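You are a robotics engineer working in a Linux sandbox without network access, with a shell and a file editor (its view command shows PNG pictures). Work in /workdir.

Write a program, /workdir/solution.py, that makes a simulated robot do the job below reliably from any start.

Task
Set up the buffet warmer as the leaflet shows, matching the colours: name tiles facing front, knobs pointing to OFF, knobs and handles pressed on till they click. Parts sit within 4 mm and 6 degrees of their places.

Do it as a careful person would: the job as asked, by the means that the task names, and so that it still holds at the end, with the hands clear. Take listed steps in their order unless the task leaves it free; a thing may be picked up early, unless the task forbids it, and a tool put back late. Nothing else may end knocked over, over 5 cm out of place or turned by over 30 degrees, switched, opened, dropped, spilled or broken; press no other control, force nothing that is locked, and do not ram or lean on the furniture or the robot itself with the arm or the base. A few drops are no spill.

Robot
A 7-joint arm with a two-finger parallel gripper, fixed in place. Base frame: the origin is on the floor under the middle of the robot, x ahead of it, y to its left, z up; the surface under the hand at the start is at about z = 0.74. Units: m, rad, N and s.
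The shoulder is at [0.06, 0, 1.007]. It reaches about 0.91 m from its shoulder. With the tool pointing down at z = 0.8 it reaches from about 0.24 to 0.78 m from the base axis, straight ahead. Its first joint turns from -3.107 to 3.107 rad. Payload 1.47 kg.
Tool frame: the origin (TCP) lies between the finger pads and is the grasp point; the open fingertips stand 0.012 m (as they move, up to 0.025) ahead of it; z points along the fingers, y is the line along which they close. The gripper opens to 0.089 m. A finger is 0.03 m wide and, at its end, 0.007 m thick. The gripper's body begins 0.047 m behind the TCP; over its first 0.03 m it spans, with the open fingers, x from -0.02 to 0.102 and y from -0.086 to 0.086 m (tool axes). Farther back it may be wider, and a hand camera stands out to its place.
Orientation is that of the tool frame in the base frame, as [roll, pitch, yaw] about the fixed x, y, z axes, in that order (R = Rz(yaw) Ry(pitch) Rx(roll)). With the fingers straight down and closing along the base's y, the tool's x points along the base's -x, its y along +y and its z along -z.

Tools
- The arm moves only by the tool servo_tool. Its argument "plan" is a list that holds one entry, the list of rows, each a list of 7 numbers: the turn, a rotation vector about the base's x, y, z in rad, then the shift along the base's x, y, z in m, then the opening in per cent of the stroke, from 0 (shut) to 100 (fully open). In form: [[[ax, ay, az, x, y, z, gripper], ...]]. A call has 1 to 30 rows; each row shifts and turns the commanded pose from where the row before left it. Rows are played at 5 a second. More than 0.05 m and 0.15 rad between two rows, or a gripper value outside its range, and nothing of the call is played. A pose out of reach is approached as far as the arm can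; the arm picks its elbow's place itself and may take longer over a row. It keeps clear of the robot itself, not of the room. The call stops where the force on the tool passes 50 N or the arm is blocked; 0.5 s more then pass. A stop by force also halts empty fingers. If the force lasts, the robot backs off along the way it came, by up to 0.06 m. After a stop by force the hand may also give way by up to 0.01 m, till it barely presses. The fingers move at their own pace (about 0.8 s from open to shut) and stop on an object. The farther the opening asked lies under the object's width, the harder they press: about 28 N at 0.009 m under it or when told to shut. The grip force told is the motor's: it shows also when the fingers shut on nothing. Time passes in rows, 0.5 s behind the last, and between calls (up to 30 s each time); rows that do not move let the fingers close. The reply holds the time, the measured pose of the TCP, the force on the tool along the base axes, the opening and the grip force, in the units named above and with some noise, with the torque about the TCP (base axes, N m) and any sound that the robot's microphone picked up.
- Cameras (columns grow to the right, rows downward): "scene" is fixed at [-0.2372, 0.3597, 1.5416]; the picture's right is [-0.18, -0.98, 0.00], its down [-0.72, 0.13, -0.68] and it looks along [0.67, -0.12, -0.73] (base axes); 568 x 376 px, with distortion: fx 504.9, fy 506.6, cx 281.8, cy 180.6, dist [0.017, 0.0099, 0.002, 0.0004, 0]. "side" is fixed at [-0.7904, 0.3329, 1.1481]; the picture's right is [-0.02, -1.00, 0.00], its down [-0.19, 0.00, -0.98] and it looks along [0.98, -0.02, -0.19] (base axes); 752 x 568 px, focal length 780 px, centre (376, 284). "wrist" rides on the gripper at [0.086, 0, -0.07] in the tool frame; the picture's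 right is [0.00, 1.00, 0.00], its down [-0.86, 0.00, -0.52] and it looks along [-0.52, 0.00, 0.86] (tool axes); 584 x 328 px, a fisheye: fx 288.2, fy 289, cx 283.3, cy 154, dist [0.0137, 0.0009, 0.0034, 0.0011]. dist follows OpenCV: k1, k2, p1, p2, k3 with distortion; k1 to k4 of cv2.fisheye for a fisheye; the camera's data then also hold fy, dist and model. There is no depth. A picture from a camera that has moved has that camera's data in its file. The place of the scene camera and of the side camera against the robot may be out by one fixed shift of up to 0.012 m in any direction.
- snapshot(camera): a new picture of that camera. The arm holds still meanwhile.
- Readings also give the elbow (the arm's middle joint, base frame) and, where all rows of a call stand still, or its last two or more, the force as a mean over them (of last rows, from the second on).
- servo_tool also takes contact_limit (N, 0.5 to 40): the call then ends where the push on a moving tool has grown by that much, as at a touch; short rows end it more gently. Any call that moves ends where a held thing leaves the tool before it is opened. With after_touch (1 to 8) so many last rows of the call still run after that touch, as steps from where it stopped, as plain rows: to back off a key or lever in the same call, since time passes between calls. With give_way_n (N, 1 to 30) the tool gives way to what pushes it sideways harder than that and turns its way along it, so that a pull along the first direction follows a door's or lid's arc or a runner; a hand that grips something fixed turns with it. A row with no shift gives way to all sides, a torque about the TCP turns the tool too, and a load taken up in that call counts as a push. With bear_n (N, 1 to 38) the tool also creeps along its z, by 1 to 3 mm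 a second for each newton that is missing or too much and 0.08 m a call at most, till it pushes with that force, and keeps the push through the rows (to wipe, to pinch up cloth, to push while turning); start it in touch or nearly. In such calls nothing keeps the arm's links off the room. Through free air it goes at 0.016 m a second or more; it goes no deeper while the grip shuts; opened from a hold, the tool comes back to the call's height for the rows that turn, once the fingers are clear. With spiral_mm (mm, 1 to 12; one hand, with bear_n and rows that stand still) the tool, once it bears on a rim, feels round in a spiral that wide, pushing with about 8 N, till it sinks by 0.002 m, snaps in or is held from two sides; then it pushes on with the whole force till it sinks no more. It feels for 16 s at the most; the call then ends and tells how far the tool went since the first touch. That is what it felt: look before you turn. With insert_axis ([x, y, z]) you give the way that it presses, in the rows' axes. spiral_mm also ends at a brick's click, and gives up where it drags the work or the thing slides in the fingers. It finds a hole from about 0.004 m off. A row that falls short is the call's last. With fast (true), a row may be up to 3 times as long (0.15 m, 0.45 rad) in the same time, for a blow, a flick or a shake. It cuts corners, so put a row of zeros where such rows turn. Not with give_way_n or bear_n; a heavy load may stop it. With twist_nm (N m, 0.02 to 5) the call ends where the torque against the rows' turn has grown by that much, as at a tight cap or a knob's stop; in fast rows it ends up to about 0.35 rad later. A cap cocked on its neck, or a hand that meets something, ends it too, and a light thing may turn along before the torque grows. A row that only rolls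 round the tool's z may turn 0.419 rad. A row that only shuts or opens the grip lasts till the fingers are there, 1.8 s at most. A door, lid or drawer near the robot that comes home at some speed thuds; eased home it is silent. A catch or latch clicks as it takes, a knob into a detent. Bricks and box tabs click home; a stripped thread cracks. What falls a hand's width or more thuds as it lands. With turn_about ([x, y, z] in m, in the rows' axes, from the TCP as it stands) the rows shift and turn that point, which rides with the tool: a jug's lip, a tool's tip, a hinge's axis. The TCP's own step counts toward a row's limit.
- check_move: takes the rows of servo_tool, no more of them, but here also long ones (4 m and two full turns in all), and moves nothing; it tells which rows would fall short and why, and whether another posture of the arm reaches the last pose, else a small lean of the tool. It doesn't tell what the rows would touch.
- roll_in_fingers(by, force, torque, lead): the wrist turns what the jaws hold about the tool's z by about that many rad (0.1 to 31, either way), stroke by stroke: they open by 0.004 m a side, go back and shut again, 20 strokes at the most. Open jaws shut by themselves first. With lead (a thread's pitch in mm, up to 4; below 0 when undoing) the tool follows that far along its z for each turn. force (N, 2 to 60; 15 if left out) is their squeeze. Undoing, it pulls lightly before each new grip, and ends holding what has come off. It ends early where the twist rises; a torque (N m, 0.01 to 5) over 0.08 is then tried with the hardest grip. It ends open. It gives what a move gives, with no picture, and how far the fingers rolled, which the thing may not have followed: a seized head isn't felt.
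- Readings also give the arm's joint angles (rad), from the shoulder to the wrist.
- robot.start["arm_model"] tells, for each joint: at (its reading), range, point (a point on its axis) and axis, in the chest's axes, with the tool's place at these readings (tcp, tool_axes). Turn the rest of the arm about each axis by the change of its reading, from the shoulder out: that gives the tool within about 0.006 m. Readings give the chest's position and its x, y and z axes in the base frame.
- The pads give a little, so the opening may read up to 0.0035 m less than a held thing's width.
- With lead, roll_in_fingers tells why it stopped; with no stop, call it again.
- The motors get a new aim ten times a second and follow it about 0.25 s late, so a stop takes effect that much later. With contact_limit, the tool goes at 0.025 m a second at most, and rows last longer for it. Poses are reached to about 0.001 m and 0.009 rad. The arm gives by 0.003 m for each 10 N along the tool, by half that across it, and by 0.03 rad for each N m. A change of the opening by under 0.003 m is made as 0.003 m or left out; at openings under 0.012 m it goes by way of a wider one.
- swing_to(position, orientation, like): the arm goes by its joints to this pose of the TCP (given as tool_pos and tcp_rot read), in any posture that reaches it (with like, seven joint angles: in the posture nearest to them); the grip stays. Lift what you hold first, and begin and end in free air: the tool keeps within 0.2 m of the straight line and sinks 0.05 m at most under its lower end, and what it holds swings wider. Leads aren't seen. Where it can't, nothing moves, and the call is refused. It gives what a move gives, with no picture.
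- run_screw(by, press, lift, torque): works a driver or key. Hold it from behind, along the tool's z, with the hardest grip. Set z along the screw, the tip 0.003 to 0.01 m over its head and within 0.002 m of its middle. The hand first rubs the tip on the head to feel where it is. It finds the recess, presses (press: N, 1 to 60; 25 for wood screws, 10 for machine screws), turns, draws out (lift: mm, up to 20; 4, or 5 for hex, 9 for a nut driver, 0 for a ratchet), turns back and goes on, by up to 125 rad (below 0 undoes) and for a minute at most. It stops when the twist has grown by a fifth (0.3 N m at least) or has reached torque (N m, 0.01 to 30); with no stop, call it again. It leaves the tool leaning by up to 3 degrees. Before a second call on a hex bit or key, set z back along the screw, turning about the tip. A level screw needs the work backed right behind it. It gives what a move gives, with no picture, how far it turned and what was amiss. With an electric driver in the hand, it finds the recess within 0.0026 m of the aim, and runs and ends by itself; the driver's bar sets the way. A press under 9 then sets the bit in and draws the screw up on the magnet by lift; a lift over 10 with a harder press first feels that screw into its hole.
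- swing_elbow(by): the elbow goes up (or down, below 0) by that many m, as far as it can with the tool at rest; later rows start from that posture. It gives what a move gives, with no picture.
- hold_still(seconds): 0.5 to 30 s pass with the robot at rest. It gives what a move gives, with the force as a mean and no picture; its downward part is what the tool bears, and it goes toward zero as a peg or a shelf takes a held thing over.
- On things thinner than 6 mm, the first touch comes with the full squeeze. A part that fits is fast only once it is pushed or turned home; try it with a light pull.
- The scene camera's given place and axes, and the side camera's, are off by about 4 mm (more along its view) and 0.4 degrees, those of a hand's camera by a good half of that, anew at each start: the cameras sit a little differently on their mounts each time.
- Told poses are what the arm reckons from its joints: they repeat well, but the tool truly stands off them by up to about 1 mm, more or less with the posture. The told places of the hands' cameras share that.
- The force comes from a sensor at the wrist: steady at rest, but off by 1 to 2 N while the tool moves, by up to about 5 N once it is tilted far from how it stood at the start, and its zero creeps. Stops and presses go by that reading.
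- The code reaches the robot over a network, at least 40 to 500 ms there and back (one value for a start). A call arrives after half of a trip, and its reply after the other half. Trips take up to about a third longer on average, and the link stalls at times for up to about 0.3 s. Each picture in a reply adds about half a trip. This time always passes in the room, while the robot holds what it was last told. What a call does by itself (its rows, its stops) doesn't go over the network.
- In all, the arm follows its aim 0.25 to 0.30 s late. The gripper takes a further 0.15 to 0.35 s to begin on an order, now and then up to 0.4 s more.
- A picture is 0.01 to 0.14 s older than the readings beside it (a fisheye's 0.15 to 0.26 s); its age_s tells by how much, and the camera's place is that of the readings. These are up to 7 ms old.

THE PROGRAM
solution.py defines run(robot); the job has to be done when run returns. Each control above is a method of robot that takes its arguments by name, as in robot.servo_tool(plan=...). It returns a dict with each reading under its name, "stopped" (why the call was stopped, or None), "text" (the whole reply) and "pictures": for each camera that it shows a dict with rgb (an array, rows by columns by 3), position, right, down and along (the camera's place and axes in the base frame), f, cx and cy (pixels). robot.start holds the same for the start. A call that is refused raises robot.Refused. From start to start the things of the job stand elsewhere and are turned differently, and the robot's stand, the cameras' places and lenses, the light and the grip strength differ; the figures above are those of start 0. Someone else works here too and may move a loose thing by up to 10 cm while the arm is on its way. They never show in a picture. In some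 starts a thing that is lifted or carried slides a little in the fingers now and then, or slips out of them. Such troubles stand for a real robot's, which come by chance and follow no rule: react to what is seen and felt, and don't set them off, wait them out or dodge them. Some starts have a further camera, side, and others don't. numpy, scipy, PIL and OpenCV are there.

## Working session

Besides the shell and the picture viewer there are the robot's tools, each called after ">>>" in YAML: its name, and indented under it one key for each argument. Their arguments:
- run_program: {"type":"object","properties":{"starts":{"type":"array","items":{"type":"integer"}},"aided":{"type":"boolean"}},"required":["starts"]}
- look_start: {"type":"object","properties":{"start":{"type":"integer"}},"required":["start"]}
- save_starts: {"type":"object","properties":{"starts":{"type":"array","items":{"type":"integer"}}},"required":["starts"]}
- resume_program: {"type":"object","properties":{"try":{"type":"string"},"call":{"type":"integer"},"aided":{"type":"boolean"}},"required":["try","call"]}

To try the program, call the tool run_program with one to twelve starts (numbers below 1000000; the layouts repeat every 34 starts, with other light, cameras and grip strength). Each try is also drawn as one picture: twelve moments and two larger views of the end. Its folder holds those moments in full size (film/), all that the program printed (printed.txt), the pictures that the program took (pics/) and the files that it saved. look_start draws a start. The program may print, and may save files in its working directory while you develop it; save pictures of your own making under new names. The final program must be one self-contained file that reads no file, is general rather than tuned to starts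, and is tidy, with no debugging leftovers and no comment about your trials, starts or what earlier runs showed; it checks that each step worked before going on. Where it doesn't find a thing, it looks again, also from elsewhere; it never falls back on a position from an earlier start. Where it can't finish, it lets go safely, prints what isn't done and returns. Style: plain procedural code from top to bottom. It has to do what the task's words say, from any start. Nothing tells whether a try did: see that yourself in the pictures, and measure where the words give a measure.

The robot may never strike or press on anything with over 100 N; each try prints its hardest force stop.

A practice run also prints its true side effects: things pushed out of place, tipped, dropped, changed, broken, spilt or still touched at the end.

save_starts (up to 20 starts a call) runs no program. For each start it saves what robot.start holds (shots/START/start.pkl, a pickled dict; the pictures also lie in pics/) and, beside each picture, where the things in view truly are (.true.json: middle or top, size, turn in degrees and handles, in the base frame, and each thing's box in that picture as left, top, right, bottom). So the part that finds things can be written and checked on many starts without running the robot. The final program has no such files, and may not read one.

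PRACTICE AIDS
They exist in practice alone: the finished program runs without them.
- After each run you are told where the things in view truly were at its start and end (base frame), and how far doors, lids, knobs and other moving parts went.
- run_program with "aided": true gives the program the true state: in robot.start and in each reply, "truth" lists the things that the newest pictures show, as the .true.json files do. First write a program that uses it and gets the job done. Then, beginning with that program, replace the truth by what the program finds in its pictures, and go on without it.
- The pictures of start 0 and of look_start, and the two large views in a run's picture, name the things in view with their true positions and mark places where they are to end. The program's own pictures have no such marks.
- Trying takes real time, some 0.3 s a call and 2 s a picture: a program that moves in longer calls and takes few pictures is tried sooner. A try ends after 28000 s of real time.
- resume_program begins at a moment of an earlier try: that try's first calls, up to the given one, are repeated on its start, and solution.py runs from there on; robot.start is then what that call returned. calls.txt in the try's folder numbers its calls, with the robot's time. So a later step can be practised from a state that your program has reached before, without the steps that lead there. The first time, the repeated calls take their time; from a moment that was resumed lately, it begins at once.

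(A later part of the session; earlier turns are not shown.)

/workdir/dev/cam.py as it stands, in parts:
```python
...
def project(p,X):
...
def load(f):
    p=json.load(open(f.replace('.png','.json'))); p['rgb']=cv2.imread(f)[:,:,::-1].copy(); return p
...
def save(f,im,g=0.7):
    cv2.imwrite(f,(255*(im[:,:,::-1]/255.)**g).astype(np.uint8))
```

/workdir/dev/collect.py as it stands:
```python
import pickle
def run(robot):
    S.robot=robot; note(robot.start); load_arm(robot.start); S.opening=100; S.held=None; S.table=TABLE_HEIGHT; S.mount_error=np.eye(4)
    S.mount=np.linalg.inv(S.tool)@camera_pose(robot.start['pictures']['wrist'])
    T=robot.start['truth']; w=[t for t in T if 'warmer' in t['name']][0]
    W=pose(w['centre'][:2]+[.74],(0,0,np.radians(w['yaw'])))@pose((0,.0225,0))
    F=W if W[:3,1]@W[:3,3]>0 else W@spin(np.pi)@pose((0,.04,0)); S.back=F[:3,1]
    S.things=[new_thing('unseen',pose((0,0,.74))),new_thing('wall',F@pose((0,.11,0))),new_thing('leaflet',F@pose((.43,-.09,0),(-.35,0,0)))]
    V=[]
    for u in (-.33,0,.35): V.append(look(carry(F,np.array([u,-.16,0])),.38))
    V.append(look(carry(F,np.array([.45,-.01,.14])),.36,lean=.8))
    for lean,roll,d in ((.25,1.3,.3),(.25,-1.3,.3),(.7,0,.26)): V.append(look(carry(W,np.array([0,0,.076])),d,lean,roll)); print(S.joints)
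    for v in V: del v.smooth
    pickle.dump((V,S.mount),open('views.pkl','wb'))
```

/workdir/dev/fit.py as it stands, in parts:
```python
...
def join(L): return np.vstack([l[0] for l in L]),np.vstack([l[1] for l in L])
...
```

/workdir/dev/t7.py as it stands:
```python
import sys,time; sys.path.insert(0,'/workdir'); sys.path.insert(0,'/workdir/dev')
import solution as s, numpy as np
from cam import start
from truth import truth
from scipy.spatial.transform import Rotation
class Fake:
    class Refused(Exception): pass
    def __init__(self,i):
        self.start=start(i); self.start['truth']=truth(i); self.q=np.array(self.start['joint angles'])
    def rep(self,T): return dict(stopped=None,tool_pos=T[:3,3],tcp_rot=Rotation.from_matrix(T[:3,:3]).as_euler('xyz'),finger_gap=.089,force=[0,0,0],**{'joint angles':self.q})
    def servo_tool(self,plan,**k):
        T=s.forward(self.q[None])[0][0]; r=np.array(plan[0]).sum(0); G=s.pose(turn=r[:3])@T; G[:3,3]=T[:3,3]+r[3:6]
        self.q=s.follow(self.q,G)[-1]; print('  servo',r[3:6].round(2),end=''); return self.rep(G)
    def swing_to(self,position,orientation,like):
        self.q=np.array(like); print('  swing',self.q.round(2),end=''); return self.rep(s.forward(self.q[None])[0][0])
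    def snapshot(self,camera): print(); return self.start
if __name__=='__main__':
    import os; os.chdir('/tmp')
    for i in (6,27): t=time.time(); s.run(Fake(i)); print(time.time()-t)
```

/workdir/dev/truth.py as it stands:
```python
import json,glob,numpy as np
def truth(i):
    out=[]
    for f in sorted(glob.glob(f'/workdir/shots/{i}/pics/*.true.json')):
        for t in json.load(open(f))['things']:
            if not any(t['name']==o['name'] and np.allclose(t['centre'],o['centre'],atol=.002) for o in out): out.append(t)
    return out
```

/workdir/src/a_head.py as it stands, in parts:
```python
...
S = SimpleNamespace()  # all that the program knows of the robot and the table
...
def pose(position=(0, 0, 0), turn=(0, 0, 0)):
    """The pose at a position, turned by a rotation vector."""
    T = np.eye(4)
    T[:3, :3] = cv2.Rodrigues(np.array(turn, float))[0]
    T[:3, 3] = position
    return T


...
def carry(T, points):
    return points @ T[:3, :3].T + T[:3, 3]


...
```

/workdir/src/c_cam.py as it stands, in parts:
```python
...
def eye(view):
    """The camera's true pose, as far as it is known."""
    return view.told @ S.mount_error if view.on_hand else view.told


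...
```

>>> run_program:
  starts: [2,3,5,6,7,11,12,22,23,27]
  aided: true

```text
start 2: the program ran to its end; ended at 45 s after 20 calls; force stops 0; side effects: none; picture: runs/008_start2/film.png
truly, at the start (base frame, m): buffet warmer middle [0.521, 0.324, 0.783], turned 136.0 degrees; yellow crock middle [0.218, 0.491, 0.778], turned 47.0 degrees; crock lid middle [0.546, -0.039, 0.763], turned 41.0 degrees; yellow name tile middle [0.321, 0.168, 0.774], turned -48.0 degrees; yellow buffet spoon middle [0.483, 0.024, 0.816], turned -42.0 degrees; red crock middle [0.334, 0.6, 0.778], turned 3.0 degrees; crock lid middle [0.745, -0.124, 0.763], turned 49.0 degrees; red name tile middle [0.219, 0.279, 0.774], turned -48.0 degrees; red buffet spoon middle [0.439, 0.064, 0.816], turned -42.0 degrees; green crock middle [0.142, 0.371, 0.778], turned -38.0 degrees; crock lid middle [0.679, 0.0, 0.763], turned 45.0 degrees; green name tile middle [0.27, 0.224, 0.774], turned -48.0 degrees; green buffet spoon middle [0.394, 0.104, 0.816], turned -42.0 degrees; white heat knob middle [0.269, 0.348, 0.75], turned -3.0 degrees; white heat knob middle [0.299, 0.288, 0.75], turned -112.0 degrees; white heat knob middle [0.371, 0.246, 0.75], turned -66.0 degrees
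truly, at the end (base frame, m): buffet warmer middle [0.521, 0.324, 0.783], turned 136.0 degrees; yellow crock middle [0.218, 0.491, 0.778], turned 47.0 degrees; crock lid middle [0.546, -0.039, 0.763], turned 41.0 degrees; yellow name tile middle [0.321, 0.168, 0.774], turned -48.0 degrees; yellow buffet spoon middle [0.483, 0.024, 0.816], turned -42.0 degrees; red crock middle [0.334, 0.6, 0.778], turned 3.0 degrees; crock lid middle [0.745, -0.124, 0.763], turned 49.0 degrees; red name tile middle [0.219, 0.279, 0.774], turned -48.0 degrees; red buffet spoon middle [0.439, 0.064, 0.816], turned -42.0 degrees; green crock middle [0.142, 0.371, 0.778], turned -38.0 degrees; crock lid middle [0.679, 0.0, 0.763], turned 45.0 degrees; green name tile middle [0.27, 0.224, 0.774], turned -48.0 degrees; green buffet spoon middle [0.394, 0.104, 0.816], turned -42.0 degrees; white heat knob middle [0.269, 0.348, 0.75], turned -3.0 degrees; white heat knob middle [0.299, 0.288, 0.75], turned -112.0 degrees; white heat knob middle [0.371, 0.246, 0.75], turned -66.0 degrees
[ 0.705 -0.213  0.129  2.325 -0.754  0.796  1.881]
[ 0.377  0.016 -0.133  2.032  0.721  1.171 -2.243]
[-0.164  0.024  0.047  2.74  -1.339 -0.976  0.265]

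start 3: the program ran to its end; ended at 42 s after 22 calls; force stops 0; side effects: none; picture: runs/008_start3/film.png
truly, at the start (base frame, m): buffet warmer middle [0.547, 0.37, 0.783], turned -46.0 degrees; yellow crock middle [0.251, 0.512, 0.778], turned -114.0 degrees; crock lid middle [0.588, 0.001, 0.763], turned 45.0 degrees; yellow name tile middle [0.37, 0.201, 0.774], turned -42.0 degrees; yellow buffet spoon middle [0.493, 0.047, 0.816], turned -41.0 degrees; red crock middle [0.304, 0.646, 0.778], turned 126.0 degrees; crock lid middle [0.759, -0.092, 0.763], turned 140.0 degrees; red name tile middle [0.258, 0.301, 0.774], turned -42.0 degrees; red buffet spoon middle [0.448, 0.086, 0.816], turned -41.0 degrees; green crock middle [0.161, 0.409, 0.778], turned -143.0 degrees; crock lid middle [0.714, 0.035, 0.763], turned 45.0 degrees; green name tile middle [0.314, 0.251, 0.774], turned -42.0 degrees; green buffet spoon middle [0.403, 0.126, 0.816], turned -41.0 degrees; white heat knob middle [0.273, 0.396, 0.75], turned -22.0 degrees; white heat knob middle [0.317, 0.346, 0.75], turned -104.0 degrees; white heat knob middle [0.375, 0.285, 0.75], turned 8.0 degrees
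truly, at the end (base frame, m): buffet warmer middle [0.547, 0.37, 0.783], turned -46.0 degrees; yellow crock middle [0.251, 0.512, 0.778], turned -114.0 degrees; crock lid middle [0.588, 0.001, 0.763], turned 45.0 degrees; yellow name tile middle [0.37, 0.201, 0.774], turned -42.0 degrees; yellow buffet spoon middle [0.493, 0.047, 0.816], turned -41.0 degrees; red crock middle [0.304, 0.646, 0.778], turned 126.0 degrees; crock lid middle [0.759, -0.092, 0.763], turned 140.0 degrees; red name tile middle [0.258, 0.301, 0.774], turned -42.0 degrees; red buffet spoon middle [0.448, 0.086, 0.816], turned -41.0 degrees; green crock middle [0.161, 0.409, 0.778], turned -143.0 degrees; crock lid middle [0.714, 0.035, 0.763], turned 45.0 degrees; green name tile middle [0.314, 0.251, 0.774], turned -42.0 degrees; green buffet spoon middle [0.403, 0.126, 0.816], turned -41.0 degrees; white heat knob middle [0.273, 0.396, 0.75], turned -22.0 degrees; white heat knob middle [0.317, 0.346, 0.75], turned -104.0 degrees; white heat knob middle [0.375, 0.285, 0.75], turned 8.0 degrees
[ 0.7    0.126  0.19   1.944 -0.792  0.902  1.932]
[ 0.248  0.25   0.136  1.759  0.691  1.091 -2.075]
[ 0.443  0.054 -0.047  2.742 -0.492 -0.803  0.199]

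start 5: the program ran to its end; ended at 40 s after 19 calls; force stops 0; side effects: none; picture: runs/008_start5/film.png
truly, at the start (base frame, m): buffet warmer middle [0.578, 0.411, 0.783], turned -39.0 degrees; yellow crock middle [0.28, 0.539, 0.778], turned -31.0 degrees; crock lid middle [0.641, -0.013, 0.763], turned -179.0 degrees; yellow name tile middle [0.392, 0.217, 0.774], turned -55.0 degrees; yellow buffet spoon middle [0.554, 0.103, 0.816], turned -42.0 degrees; red crock middle [0.388, 0.682, 0.778], turned 110.0 degrees; crock lid middle [0.768, -0.125, 0.763], turned -123.0 degrees; red name tile middle [0.306, 0.34, 0.774], turned -55.0 degrees; red buffet spoon middle [0.509, 0.143, 0.816], turned -42.0 degrees; green crock middle [0.166, 0.457, 0.778], turned 122.0 degrees; crock lid middle [0.75, 0.071, 0.763], turned 45.0 degrees; green name tile middle [0.349, 0.279, 0.774], turned -55.0 degrees; green buffet spoon middle [0.464, 0.183, 0.816], turned -42.0 degrees; white heat knob middle [0.333, 0.414, 0.75], turned -47.0 degrees; white heat knob middle [0.376, 0.369, 0.75], turned -95.0 degrees; white heat knob middle [0.415, 0.324, 0.75], turned 16.0 degrees
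truly, at the end (base frame, m): buffet warmer middle [0.578, 0.411, 0.783], turned -39.0 degrees; yellow crock middle [0.28, 0.539, 0.778], turned -31.0 degrees; crock lid middle [0.641, -0.013, 0.763], turned -179.0 degrees; yellow name tile middle [0.392, 0.217, 0.774], turned -55.0 degrees; yellow buffet spoon middle [0.554, 0.103, 0.816], turned -42.0 degrees; red crock middle [0.388, 0.682, 0.778], turned 110.0 degrees; crock lid middle [0.768, -0.125, 0.763], turned -123.0 degrees; red name tile middle [0.306, 0.34, 0.774], turned -55.0 degrees; red buffet spoon middle [0.509, 0.143, 0.816], turned -42.0 degrees; green crock middle [0.166, 0.457, 0.778], turned 122.0 degrees; crock lid middle [0.75, 0.071, 0.763], turned 45.0 degrees; green name tile middle [0.349, 0.279, 0.774], turned -55.0 degrees; green buffet spoon middle [0.464, 0.183, 0.816], turned -42.0 degrees; white heat knob middle [0.333, 0.414, 0.75], turned -47.0 degrees; white heat knob middle [0.376, 0.369, 0.75], turned -95.0 degrees; white heat knob middle [0.415, 0.324, 0.75], turned 16.0 degrees
[ 0.845  0.227  0.007  1.829 -0.747  0.803  1.782]
[ 0.321  0.478  0.096  1.429  0.648  1.222 -2.079]
[ 0.232  0.232  0.07   2.466 -0.838 -0.771  0.384]

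start 6: the program ran to its end; ended at 39 s after 19 calls; force stops 0; side effects: none; picture: runs/008_start6/film.png
truly, at the start (base frame, m): buffet warmer middle [0.704, 0.275, 0.783], turned -44.0 degrees; yellow crock middle [0.428, 0.454, 0.778], turned -166.0 degrees; crock lid middle [0.753, -0.055, 0.763], turned 43.0 degrees; yellow name tile middle [0.457, 0.142, 0.774], turned -48.0 degrees; yellow buffet spoon middle [0.631, -0.026, 0.816], turned -44.0 degrees; red crock middle [0.542, 0.552, 0.778], turned -114.0 degrees; crock lid middle [0.813, -0.187, 0.763], turned -106.0 degrees; red name tile middle [0.356, 0.253, 0.774], turned -48.0 degrees; red buffet spoon middle [0.588, 0.016, 0.816], turned -44.0 degrees; green crock middle [0.299, 0.355, 0.778], turned 149.0 degrees; crock lid middle [0.91, -0.097, 0.763], turned -137.0 degrees; green name tile middle [0.407, 0.198, 0.774], turned -48.0 degrees; green buffet spoon middle [0.545, 0.057, 0.816], turned -44.0 degrees; white heat knob middle [0.425, 0.31, 0.75], turned -7.0 degrees; white heat knob middle [0.466, 0.255, 0.75], turned -106.0 degrees; white heat knob middle [0.523, 0.208, 0.75], turned 14.0 degrees
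truly, at the end (base frame, m): buffet warmer middle [0.704, 0.275, 0.783], turned -44.0 degrees; yellow crock middle [0.428, 0.454, 0.778], turned -166.0 degrees; crock lid middle [0.753, -0.055, 0.763], turned 43.0 degrees; yellow name tile middle [0.457, 0.142, 0.774], turned -48.0 degrees; yellow buffet spoon middle [0.631, -0.026, 0.816], turned -44.0 degrees; red crock middle [0.542, 0.552, 0.778], turned -114.0 degrees; crock lid middle [0.813, -0.187, 0.763], turned -106.0 degrees; red name tile middle [0.356, 0.253, 0.774], turned -48.0 degrees; red buffet spoon middle [0.588, 0.016, 0.816], turned -44.0 degrees; green crock middle [0.299, 0.355, 0.778], turned 149.0 degrees; crock lid middle [0.91, -0.097, 0.763], turned -137.0 degrees; green name tile middle [0.407, 0.198, 0.774], turned -48.0 degrees; green buffet spoon middle [0.545, 0.057, 0.816], turned -44.0 degrees; white heat knob middle [0.425, 0.31, 0.75], turned -7.0 degrees; white heat knob middle [0.466, 0.255, 0.75], turned -106.0 degrees; white heat knob middle [0.523, 0.208, 0.75], turned 14.0 degrees
[ 0.62   0.286 -0.115  1.785 -0.634  0.63   1.518]
[ 0.042  0.852  0.168  0.827  0.532  1.51  -2.061]
[-0.033  0.494 -0.058  2.002 -1.347 -0.871  0.773]

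start 7: the program ran to its end; ended at 40 s after 21 calls; force stops 0; side effects: none; picture: runs/008_start7/film.png
truly, at the start (base frame, m): buffet warmer middle [0.618, 0.261, 0.783], turned -44.0 degrees; yellow crock middle [0.351, 0.465, 0.778], turned 47.0 degrees; crock lid middle [0.659, -0.069, 0.763], turned 45.0 degrees; yellow name tile middle [0.436, 0.114, 0.774], turned -39.0 degrees; yellow buffet spoon middle [0.578, -0.031, 0.816], turned -52.0 degrees; red crock middle [0.448, 0.556, 0.778], turned 15.0 degrees; crock lid middle [0.856, -0.161, 0.763], turned 63.0 degrees; red name tile middle [0.32, 0.209, 0.774], turned -39.0 degrees; red buffet spoon middle [0.541, 0.016, 0.816], turned -52.0 degrees; green crock middle [0.238, 0.351, 0.778], turned -100.0 degrees; crock lid middle [0.785, -0.036, 0.763], turned 45.0 degrees; green name tile middle [0.378, 0.162, 0.774], turned -39.0 degrees; green buffet spoon middle [0.504, 0.063, 0.816], turned -52.0 degrees; white heat knob middle [0.369, 0.3, 0.75], turned -40.0 degrees; white heat knob middle [0.408, 0.259, 0.75], turned -97.0 degrees; white heat knob middle [0.458, 0.217, 0.75], turned 25.0 degrees
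truly, at the end (base frame, m): buffet warmer middle [0.618, 0.261, 0.783], turned -44.0 degrees; yellow crock middle [0.351, 0.465, 0.778], turned 47.0 degrees; crock lid middle [0.659, -0.069, 0.763], turned 45.0 degrees; yellow name tile middle [0.436, 0.114, 0.774], turned -39.0 degrees; yellow buffet spoon middle [0.578, -0.031, 0.816], turned -52.0 degrees; red crock middle [0.448, 0.556, 0.778], turned 15.0 degrees; crock lid middle [0.856, -0.161, 0.763], turned 63.0 degrees; red name tile middle [0.32, 0.209, 0.774], turned -39.0 degrees; red buffet spoon middle [0.541, 0.016, 0.816], turned -52.0 degrees; green crock middle [0.238, 0.351, 0.778], turned -100.0 degrees; crock lid middle [0.785, -0.036, 0.763], turned 45.0 degrees; green name tile middle [0.378, 0.162, 0.774], turned -39.0 degrees; green buffet spoon middle [0.504, 0.063, 0.816], turned -52.0 degrees; white heat knob middle [0.369, 0.3, 0.75], turned -40.0 degrees; white heat knob middle [0.408, 0.259, 0.75], turned -97.0 degrees; white heat knob middle [0.458, 0.217, 0.75], turned 25.0 degrees
[ 0.386  0.028  0.19   2.098 -0.761  0.639  1.679]
[ 0.017  0.428  0.143  1.487  0.606  1.318 -2.211]
[-0.159  0.272  0.037  2.405 -1.244 -0.909  0.541]

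start 11: the program ran to its end; ended at 38 s after 19 calls; force stops 0; side effects: none; picture: runs/008_start11/film.png
truly, at the start (base frame, m): buffet warmer middle [0.608, 0.322, 0.783], turned -48.0 degrees; yellow crock middle [0.28, 0.472, 0.778], turned -88.0 degrees; crock lid middle [0.624, -0.052, 0.763], turned 57.0 degrees; yellow name tile middle [0.384, 0.136, 0.774], turned -47.0 degrees; yellow buffet spoon middle [0.526, 0.013, 0.816], turned -46.0 degrees; red crock middle [0.427, 0.613, 0.778], turned -165.0 degrees; crock lid middle [0.815, -0.124, 0.763], turned 13.0 degrees; red name tile middle [0.281, 0.246, 0.774], turned -47.0 degrees; red buffet spoon middle [0.484, 0.056, 0.816], turned -46.0 degrees; green crock middle [0.179, 0.365, 0.778], turned -127.0 degrees; crock lid middle [0.75, 0.0, 0.763], turned 45.0 degrees; green name tile middle [0.332, 0.191, 0.774], turned -47.0 degrees; green buffet spoon middle [0.442, 0.099, 0.816], turned -46.0 degrees; white heat knob middle [0.308, 0.321, 0.75], turned -27.0 degrees; white heat knob middle [0.39, 0.309, 0.75], turned -42.0 degrees; white heat knob middle [0.453, 0.252, 0.75], turned 17.0 degrees
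truly, at the end (base frame, m): buffet warmer middle [0.608, 0.322, 0.783], turned -48.0 degrees; yellow crock middle [0.28, 0.472, 0.778], turned -88.0 degrees; crock lid middle [0.624, -0.052, 0.763], turned 57.0 degrees; yellow name tile middle [0.384, 0.136, 0.774], turned -47.0 degrees; yellow buffet spoon middle [0.526, 0.013, 0.816], turned -46.0 degrees; red crock middle [0.427, 0.613, 0.778], turned -165.0 degrees; crock lid middle [0.815, -0.124, 0.763], turned 13.0 degrees; red name tile middle [0.281, 0.246, 0.774], turned -47.0 degrees; red buffet spoon middle [0.484, 0.056, 0.816], turned -46.0 degrees; green crock middle [0.179, 0.365, 0.778], turned -127.0 degrees; crock lid middle [0.75, 0.0, 0.763], turned 45.0 degrees; green name tile middle [0.332, 0.191, 0.774], turned -47.0 degrees; green buffet spoon middle [0.442, 0.099, 0.816], turned -46.0 degrees; white heat knob middle [0.308, 0.321, 0.75], turned -27.0 degrees; white heat knob middle [0.39, 0.309, 0.75], turned -42.0 degrees; white heat knob middle [0.453, 0.252, 0.75], turned 17.0 degrees
[ 0.798  0.155 -0.082  1.922 -0.735  0.794  1.806]
[ 0.154  0.374  0.113  1.583  0.66   1.178 -2.1  ]
[ 0.07   0.159  0.093  2.576 -0.787 -0.787  0.339]

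start 12: the program ran to its end; ended at 37 s after 20 calls; force stops 0; side effects: none; picture: runs/008_start12/film.png
truly, at the start (base frame, m): buffet warmer middle [0.591, 0.328, 0.783], turned -44.0 degrees; yellow crock middle [0.258, 0.487, 0.778], turned 156.0 degrees; crock lid middle [0.642, -0.075, 0.763], turned 40.0 degrees; yellow name tile middle [0.376, 0.154, 0.774], turned -48.0 degrees; yellow buffet spoon middle [0.542, 0.013, 0.816], turned -39.0 degrees; red crock middle [0.418, 0.611, 0.778], turned 117.0 degrees; crock lid middle [0.771, -0.177, 0.763], turned -148.0 degrees; red name tile middle [0.276, 0.266, 0.774], turned -48.0 degrees; red buffet spoon middle [0.496, 0.05, 0.816], turned -39.0 degrees; green crock middle [0.165, 0.383, 0.778], turned 27.0 degrees; crock lid middle [0.741, 0.003, 0.763], turned 43.0 degrees; green name tile middle [0.326, 0.21, 0.774], turned -48.0 degrees; green buffet spoon middle [0.449, 0.088, 0.816], turned -39.0 degrees; white heat knob middle [0.311, 0.317, 0.75], turned -42.0 degrees; white heat knob middle [0.361, 0.267, 0.75], turned -127.0 degrees; white heat knob middle [0.394, 0.309, 0.75], turned 6.0 degrees
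truly, at the end (base frame, m): buffet warmer middle [0.591, 0.328, 0.783], turned -44.0 degrees; yellow crock middle [0.258, 0.487, 0.778], turned 156.0 degrees; crock lid middle [0.642, -0.075, 0.763], turned 40.0 degrees; yellow name tile middle [0.376, 0.154, 0.774], turned -48.0 degrees; yellow buffet spoon middle [0.542, 0.013, 0.816], turned -39.0 degrees; red crock middle [0.418, 0.611, 0.778], turned 117.0 degrees; crock lid middle [0.771, -0.177, 0.763], turned -148.0 degrees; red name tile middle [0.276, 0.266, 0.774], turned -48.0 degrees; red buffet spoon middle [0.496, 0.05, 0.816], turned -39.0 degrees; green crock middle [0.165, 0.383, 0.778], turned 27.0 degrees; crock lid middle [0.741, 0.003, 0.763], turned 43.0 degrees; green name tile middle [0.326, 0.21, 0.774], turned -48.0 degrees; green buffet spoon middle [0.449, 0.088, 0.816], turned -39.0 degrees; white heat knob middle [0.311, 0.317, 0.75], turned -42.0 degrees; white heat knob middle [0.361, 0.267, 0.75], turned -127.0 degrees; white heat knob middle [0.394, 0.309, 0.75], turned 6.0 degrees
[ 0.607  0.099  0.127  1.993 -0.771  0.761  1.794]
[ 0.161  0.377  0.117  1.573  0.656  1.225 -2.14 ]
[ 0.033  0.176  0.073  2.553 -0.949 -0.827  0.401]

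start 22: the program ran to its end; ended at 38 s after 19 calls; force stops 0; side effects: none; picture: runs/008_start22/film.png
truly, at the start (base frame, m): buffet warmer middle [0.604, 0.264, 0.783], turned -43.0 degrees; yellow crock middle [0.301, 0.448, 0.778], turned 58.0 degrees; crock lid middle [0.617, -0.11, 0.763], turned 39.0 degrees; yellow name tile middle [0.373, 0.09, 0.774], turned -42.0 degrees; yellow buffet spoon middle [0.52, -0.069, 0.816], turned -44.0 degrees; red crock middle [0.41, 0.534, 0.778], turned 56.0 degrees; crock lid middle [0.749, -0.23, 0.763], turned -32.0 degrees; red name tile middle [0.261, 0.19, 0.774], turned -42.0 degrees; red buffet spoon middle [0.477, -0.027, 0.816], turned -44.0 degrees; green crock middle [0.174, 0.371, 0.778], turned -85.0 degrees; crock lid middle [0.716, -0.035, 0.763], turned -45.0 degrees; green name tile middle [0.317, 0.14, 0.774], turned -42.0 degrees; green buffet spoon middle [0.434, 0.014, 0.816], turned -44.0 degrees; white heat knob middle [0.314, 0.267, 0.75], turned -41.0 degrees; white heat knob middle [0.346, 0.219, 0.75], turned -69.0 degrees; white heat knob middle [0.397, 0.174, 0.75], turned 121.0 degrees
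truly, at the end (base frame, m): buffet warmer middle [0.604, 0.264, 0.783], turned -43.0 degrees; yellow crock middle [0.301, 0.448, 0.778], turned 58.0 degrees; crock lid middle [0.617, -0.11, 0.763], turned 39.0 degrees; yellow name tile middle [0.373, 0.09, 0.774], turned -42.0 degrees; yellow buffet spoon middle [0.52, -0.069, 0.816], turned -44.0 degrees; red crock middle [0.41, 0.534, 0.778], turned 56.0 degrees; crock lid middle [0.749, -0.23, 0.763], turned -32.0 degrees; red name tile middle [0.261, 0.19, 0.774], turned -42.0 degrees; red buffet spoon middle [0.477, -0.027, 0.816], turned -44.0 degrees; green crock middle [0.174, 0.371, 0.778], turned -85.0 degrees; crock lid middle [0.716, -0.035, 0.763], turned -45.0 degrees; green name tile middle [0.317, 0.14, 0.774], turned -42.0 degrees; green buffet spoon middle [0.434, 0.014, 0.816], turned -44.0 degrees; white heat knob middle [0.314, 0.267, 0.75], turned -41.0 degrees; white heat knob middle [0.346, 0.219, 0.75], turned -69.0 degrees; white heat knob middle [0.397, 0.174, 0.75], turned 121.0 degrees
[ 0.494 -0.003  0.101  2.129 -0.747  0.648  1.672]
[ 0.026  0.393  0.134  1.539  0.628  1.319 -2.238]
[-0.134  0.248  0.007  2.44  -1.26  -0.925  0.532]

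start 23: the program ran to its end; ended at 37 s after 20 calls; force stops 0; side effects: none; picture: runs/008_start23/film.png
truly, at the start (base frame, m): buffet warmer middle [0.618, 0.343, 0.783], turned -44.0 degrees; yellow crock middle [0.334, 0.526, 0.778], turned -176.0 degrees; crock lid middle [0.663, -0.03, 0.763], turned 48.0 degrees; yellow name tile middle [0.425, 0.234, 0.774], turned -44.0 degrees; yellow buffet spoon middle [0.548, 0.075, 0.816], turned -49.0 degrees; red crock middle [0.424, 0.643, 0.778], turned -135.0 degrees; crock lid middle [0.872, -0.102, 0.763], turned 97.0 degrees; red name tile middle [0.318, 0.339, 0.774], turned -44.0 degrees; red buffet spoon middle [0.509, 0.121, 0.816], turned -49.0 degrees; green crock middle [0.205, 0.425, 0.778], turned -76.0 degrees; crock lid middle [0.772, 0.04, 0.763], turned 50.0 degrees; green name tile middle [0.371, 0.286, 0.774], turned -44.0 degrees; green buffet spoon middle [0.47, 0.166, 0.816], turned -49.0 degrees; white heat knob middle [0.359, 0.4, 0.75], turned -9.0 degrees; white heat knob middle [0.415, 0.332, 0.75], turned -95.0 degrees; white heat knob middle [0.469, 0.291, 0.75], turned 13.0 degrees
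truly, at the end (base frame, m): buffet warmer middle [0.618, 0.343, 0.783], turned -44.0 degrees; yellow crock middle [0.334, 0.526, 0.778], turned -176.0 degrees; crock lid middle [0.663, -0.03, 0.763], turned 48.0 degrees; yellow name tile middle [0.425, 0.234, 0.774], turned -44.0 degrees; yellow buffet spoon middle [0.548, 0.075, 0.816], turned -49.0 degrees; red crock middle [0.424, 0.643, 0.778], turned -135.0 degrees; crock lid middle [0.872, -0.102, 0.763], turned 97.0 degrees; red name tile middle [0.318, 0.339, 0.774], turned -44.0 degrees; red buffet spoon middle [0.509, 0.121, 0.816], turned -49.0 degrees; green crock middle [0.205, 0.425, 0.778], turned -76.0 degrees; crock lid middle [0.772, 0.04, 0.763], turned 50.0 degrees; green name tile middle [0.371, 0.286, 0.774], turned -44.0 degrees; green buffet spoon middle [0.47, 0.166, 0.816], turned -49.0 degrees; white heat knob middle [0.359, 0.4, 0.75], turned -9.0 degrees; white heat knob middle [0.415, 0.332, 0.75], turned -95.0 degrees; white heat knob middle [0.469, 0.291, 0.75], turned 13.0 degrees
[ 0.716  0.195  0.005  1.876 -0.747  0.764  1.756]
[ 0.185  0.482  0.11   1.421  0.637  1.246 -2.098]
[ 0.066  0.248  0.073  2.445 -0.942 -0.796  0.424]

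start 27: the program ran to its end; ended at 45 s after 22 calls; force stops 0; side effects: none; picture: runs/008_start27/film.png
truly, at the start (base frame, m): buffet warmer middle [0.445, 0.391, 0.783], turned -47.0 degrees; yellow crock middle [0.175, 0.537, 0.778], turned 129.0 degrees; crock lid middle [0.535, -0.034, 0.763], turned 133.0 degrees; yellow name tile middle [0.291, 0.185, 0.774], turned -44.0 degrees; yellow buffet spoon middle [0.412, 0.045, 0.816], turned -46.0 degrees; red crock middle [0.27, 0.641, 0.778], turned 79.0 degrees; crock lid middle [0.713, -0.096, 0.763], turned -62.0 degrees; red name tile middle [0.184, 0.29, 0.774], turned -44.0 degrees; red buffet spoon middle [0.37, 0.088, 0.816], turned -46.0 degrees; green crock middle [0.11, 0.411, 0.778], turned 65.0 degrees; crock lid middle [0.646, 0.025, 0.763], turned 48.0 degrees; green name tile middle [0.237, 0.238, 0.774], turned -44.0 degrees; green buffet spoon middle [0.329, 0.131, 0.816], turned -46.0 degrees; white heat knob middle [0.21, 0.374, 0.75], turned -19.0 degrees; white heat knob middle [0.264, 0.347, 0.75], turned -88.0 degrees; white heat knob middle [0.309, 0.283, 0.75], turned -10.0 degrees
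truly, at the end (base frame, m): buffet warmer middle [0.445, 0.391, 0.783], turned -47.0 degrees; yellow crock middle [0.175, 0.537, 0.778], turned 129.0 degrees; crock lid middle [0.535, -0.034, 0.763], turned 133.0 degrees; yellow name tile middle [0.291, 0.185, 0.774], turned -44.0 degrees; yellow buffet spoon middle [0.412, 0.045, 0.816], turned -46.0 degrees; red crock middle [0.27, 0.641, 0.778], turned 79.0 degrees; crock lid middle [0.713, -0.096, 0.763], turned -62.0 degrees; red name tile middle [0.184, 0.29, 0.774], turned -44.0 degrees; red buffet spoon middle [0.37, 0.088, 0.816], turned -46.0 degrees; green crock middle [0.11, 0.411, 0.778], turned 65.0 degrees; crock lid middle [0.646, 0.025, 0.763], turned 48.0 degrees; green name tile middle [0.237, 0.238, 0.774], turned -44.0 degrees; green buffet spoon middle [0.329, 0.131, 0.816], turned -46.0 degrees; white heat knob middle [0.21, 0.374, 0.75], turned -19.0 degrees; white heat knob middle [0.264, 0.347, 0.75], turned -88.0 degrees; white heat knob middle [0.309, 0.283, 0.75], turned -10.0 degrees
[ 0.773  0.009  0.323  2.059 -0.754  1.028  2.098]
[ 0.496 -0.045  0.021  2.129  0.766  0.939 -2.026]
[ 0.899  0.012  0.494  2.672  1.29  -0.869 -0.155]
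```

```bash
cd /workdir; ls runs; ls runs/*start27
```

```text
002_start1
004_start1
005_start1
006_start19
007_start0
008_start11
008_start12
008_start2
008_start22
008_start23
008_start27
008_start3
008_start5
008_start6
008_start7
calls.txt
film
film.png
pics
printed.txt
solution.py
views.pkl
```

```bash
cd /workdir; cat > dev/data.py <<'E'
import sys,time,pickle,glob; sys.path.insert(0,'/workdir'); sys.path.insert(0,'/workdir/dev')
import numpy as np, cv2
from truth import truth
from cam import start, save
np.set_printoptions(precision=2,suppress=True,linewidth=170)
IDS=[2,3,5,6,7,11,12,22,23,27]
def lib():
    import types; m=types.ModuleType('s')
    exec(compile(''.join(open(f).read() for f in sorted(glob.glob('/workdir/src/*.py'))),'/tmp/all.py','exec'),m.__dict__)
    open('/tmp/all.py','w').write(''.join(open(f).read() for f in sorted(glob.glob('/workdir/src/*.py'))))
    return m
def views(i):
    V,mount=pickle.load(open(f'/workdir/runs/008_start{i}/views.pkl','rb'))
    for v in V: v.smooth=cv2.GaussianBlur(v.rgb.astype(np.float32),(0,0),.6)
    return V,mount
E
cat > dev/t8.py <<'E'
from data import *
s=lib(); s.S.mount_error=np.eye(4)
for i in IDS[:6]:
    V,m=views(i); T=truth(i); w=[t for t in T if 'warmer' in t['name']][0]
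    W=s.pose(w['centre'][:2]+[.74],(0,0,np.radians(w['yaw'])))@s.pose((0,.0225,0))
    def col(v,X):
        u=s.project(v,np.array(X)).round().astype(int)
        if not(3<u[0]<580 and 3<u[1]<324): return '-'
        c=v.rgb[u[1]-1:u[1]+2,u[0]-1:u[0]+2].reshape(-1,3).mean(0)+1; return '%3d(%.2f,%.2f)'%(c[1],np.log(c[0]/c[1]),np.log(c[2]/c[1]))
    print(i,'steel',*[col(v,s.carry(W,np.array([.0625,-.04,.076]))) for v in V])
    print('  table',*[col(v,s.carry(W,np.array([0,-.15,0]))) for v in V])
    at=lambda n:[t for t in T if n in t['name']][0]['centre']
    print('  knob',col(V[0],np.array(at('knob'))),'tiles',*[col(V[0],np.array(at(c+' name'))+[0,0,.012]) for c in('red','green','yellow')],'spoons',*[col(V[2],np.array(at(c+' buffet'))+[0,0,.04]) for c in('red','green','yellow')])
ims=[v.rgb for i in (7,23) for v in views(i)[0][:6]]
save('view/a.png',np.vstack([np.hstack(ims[3*r:3*r+3]) for r in range(4)]),.7)
E
python3 dev/t8.py
```

```text
2 steel  82(0.08,-0.09)  82(0.08,-0.06)  93(0.08,-0.06)  91(0.08,-0.07)  90(0.07,-0.07)  87(0.08,-0.05)  86(0.09,-0.07)
  table - - -  21(0.12,-0.11)  21(0.39,-0.31)  18(0.48,-0.28)  20(0.08,-0.09)
  knob 102(0.08,-0.07) tiles  26(0.13,-0.08)  61(-0.47,-0.72)  94(0.27,-1.25) spoons  10(1.63,-0.40)  33(-0.62,-0.95)  18(0.19,-0.12)
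3 steel  86(-0.01,-0.04) 100(-0.02,-0.02) 109(-0.02,-0.02) 105(-0.01,-0.02)  93(-0.01,-0.02)  88(-0.02,-0.02)  83(-0.00,-0.03)
  table  37(0.33,-0.24)  42(0.24,-0.15)  49(0.17,-0.06)  40(0.23,-0.12)  45(0.19,-0.09)  47(0.20,-0.11)  37(0.23,-0.15)
  knob  74(0.27,-0.04) tiles  28(-0.02,-0.02)  38(-0.39,-0.83)  53(0.27,-2.41) spoons  13(1.43,-0.49)  47(-0.31,-0.51)  17(0.05,-0.06)
5 steel  74(-0.01,-0.04)  94(-0.02,-0.03) 100(-0.02,-0.02)  98(-0.02,-0.03)  99(-0.02,-0.03)  87(-0.01,-0.03)  98(-0.02,-0.03)
  table  31(0.34,-0.29)  40(0.28,-0.21)  51(0.16,-0.09)  44(0.25,-0.17)  48(0.26,-0.17)  44(0.26,-0.16)  46(0.28,-0.20)
  knob  87(0.09,-0.06) tiles  22(0.03,-0.03)  56(-0.54,-0.70)  89(0.20,-1.13) spoons  14(1.42,-0.35)  45(-0.58,-0.73)  60(0.20,-1.43)
6 steel  65(0.08,-0.06)  79(0.06,-0.04)  86(0.05,-0.05)  19(0.06,-0.03)  65(0.06,-0.03)  70(0.05,-0.03)  75(0.07,-0.03)
  table  24(0.43,-0.29)  25(0.40,-0.30)  23(0.38,-0.21) -  21(0.42,-0.33)  24(0.41,-0.30)  24(0.40,-0.24)
  knob  77(0.24,-0.06) tiles  16(1.27,-0.34)  21(0.09,-0.06)  42(0.36,-2.13) spoons  11(1.49,-0.24)  31(-0.68,-0.97)  51(0.31,-2.18)
7 steel  77(0.04,-0.05)  99(0.04,-0.05) 126(0.03,-0.04) 108(0.03,-0.05)  83(0.03,-0.03)  82(0.04,-0.03)  85(0.03,-0.04)
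  table  27(0.30,-0.16)  28(0.25,-0.15)  33(0.22,-0.14)   9(0.18,-0.10)  25(0.33,-0.27)  28(0.33,-0.23)  21(0.33,-0.25)
  knob 113(0.04,-0.07) tiles  26(0.05,-0.05)  54(-0.58,-0.70)  91(0.22,-1.15) spoons  20(1.28,-0.23)  49(-0.68,-0.82)  73(0.28,-1.68)
11 steel  73(0.08,-0.12)  83(0.06,-0.12)  87(0.07,-0.09)  88(0.06,-0.10)  68(0.08,-0.09)  65(0.08,-0.12)  75(0.07,-0.11)
  table  32(0.42,-0.36)  36(0.34,-0.27)  37(0.31,-0.16)  35(0.34,-0.28)  33(0.33,-0.23)  31(0.32,-0.24)  31(0.36,-0.26)
  knob  86(0.16,-0.10) tiles  20(0.10,-0.19)  55(-0.51,-0.74)  65(0.30,-1.69) spoons   9(1.65,-0.49)  32(-0.59,-1.03)   9(0.14,-0.17)
```

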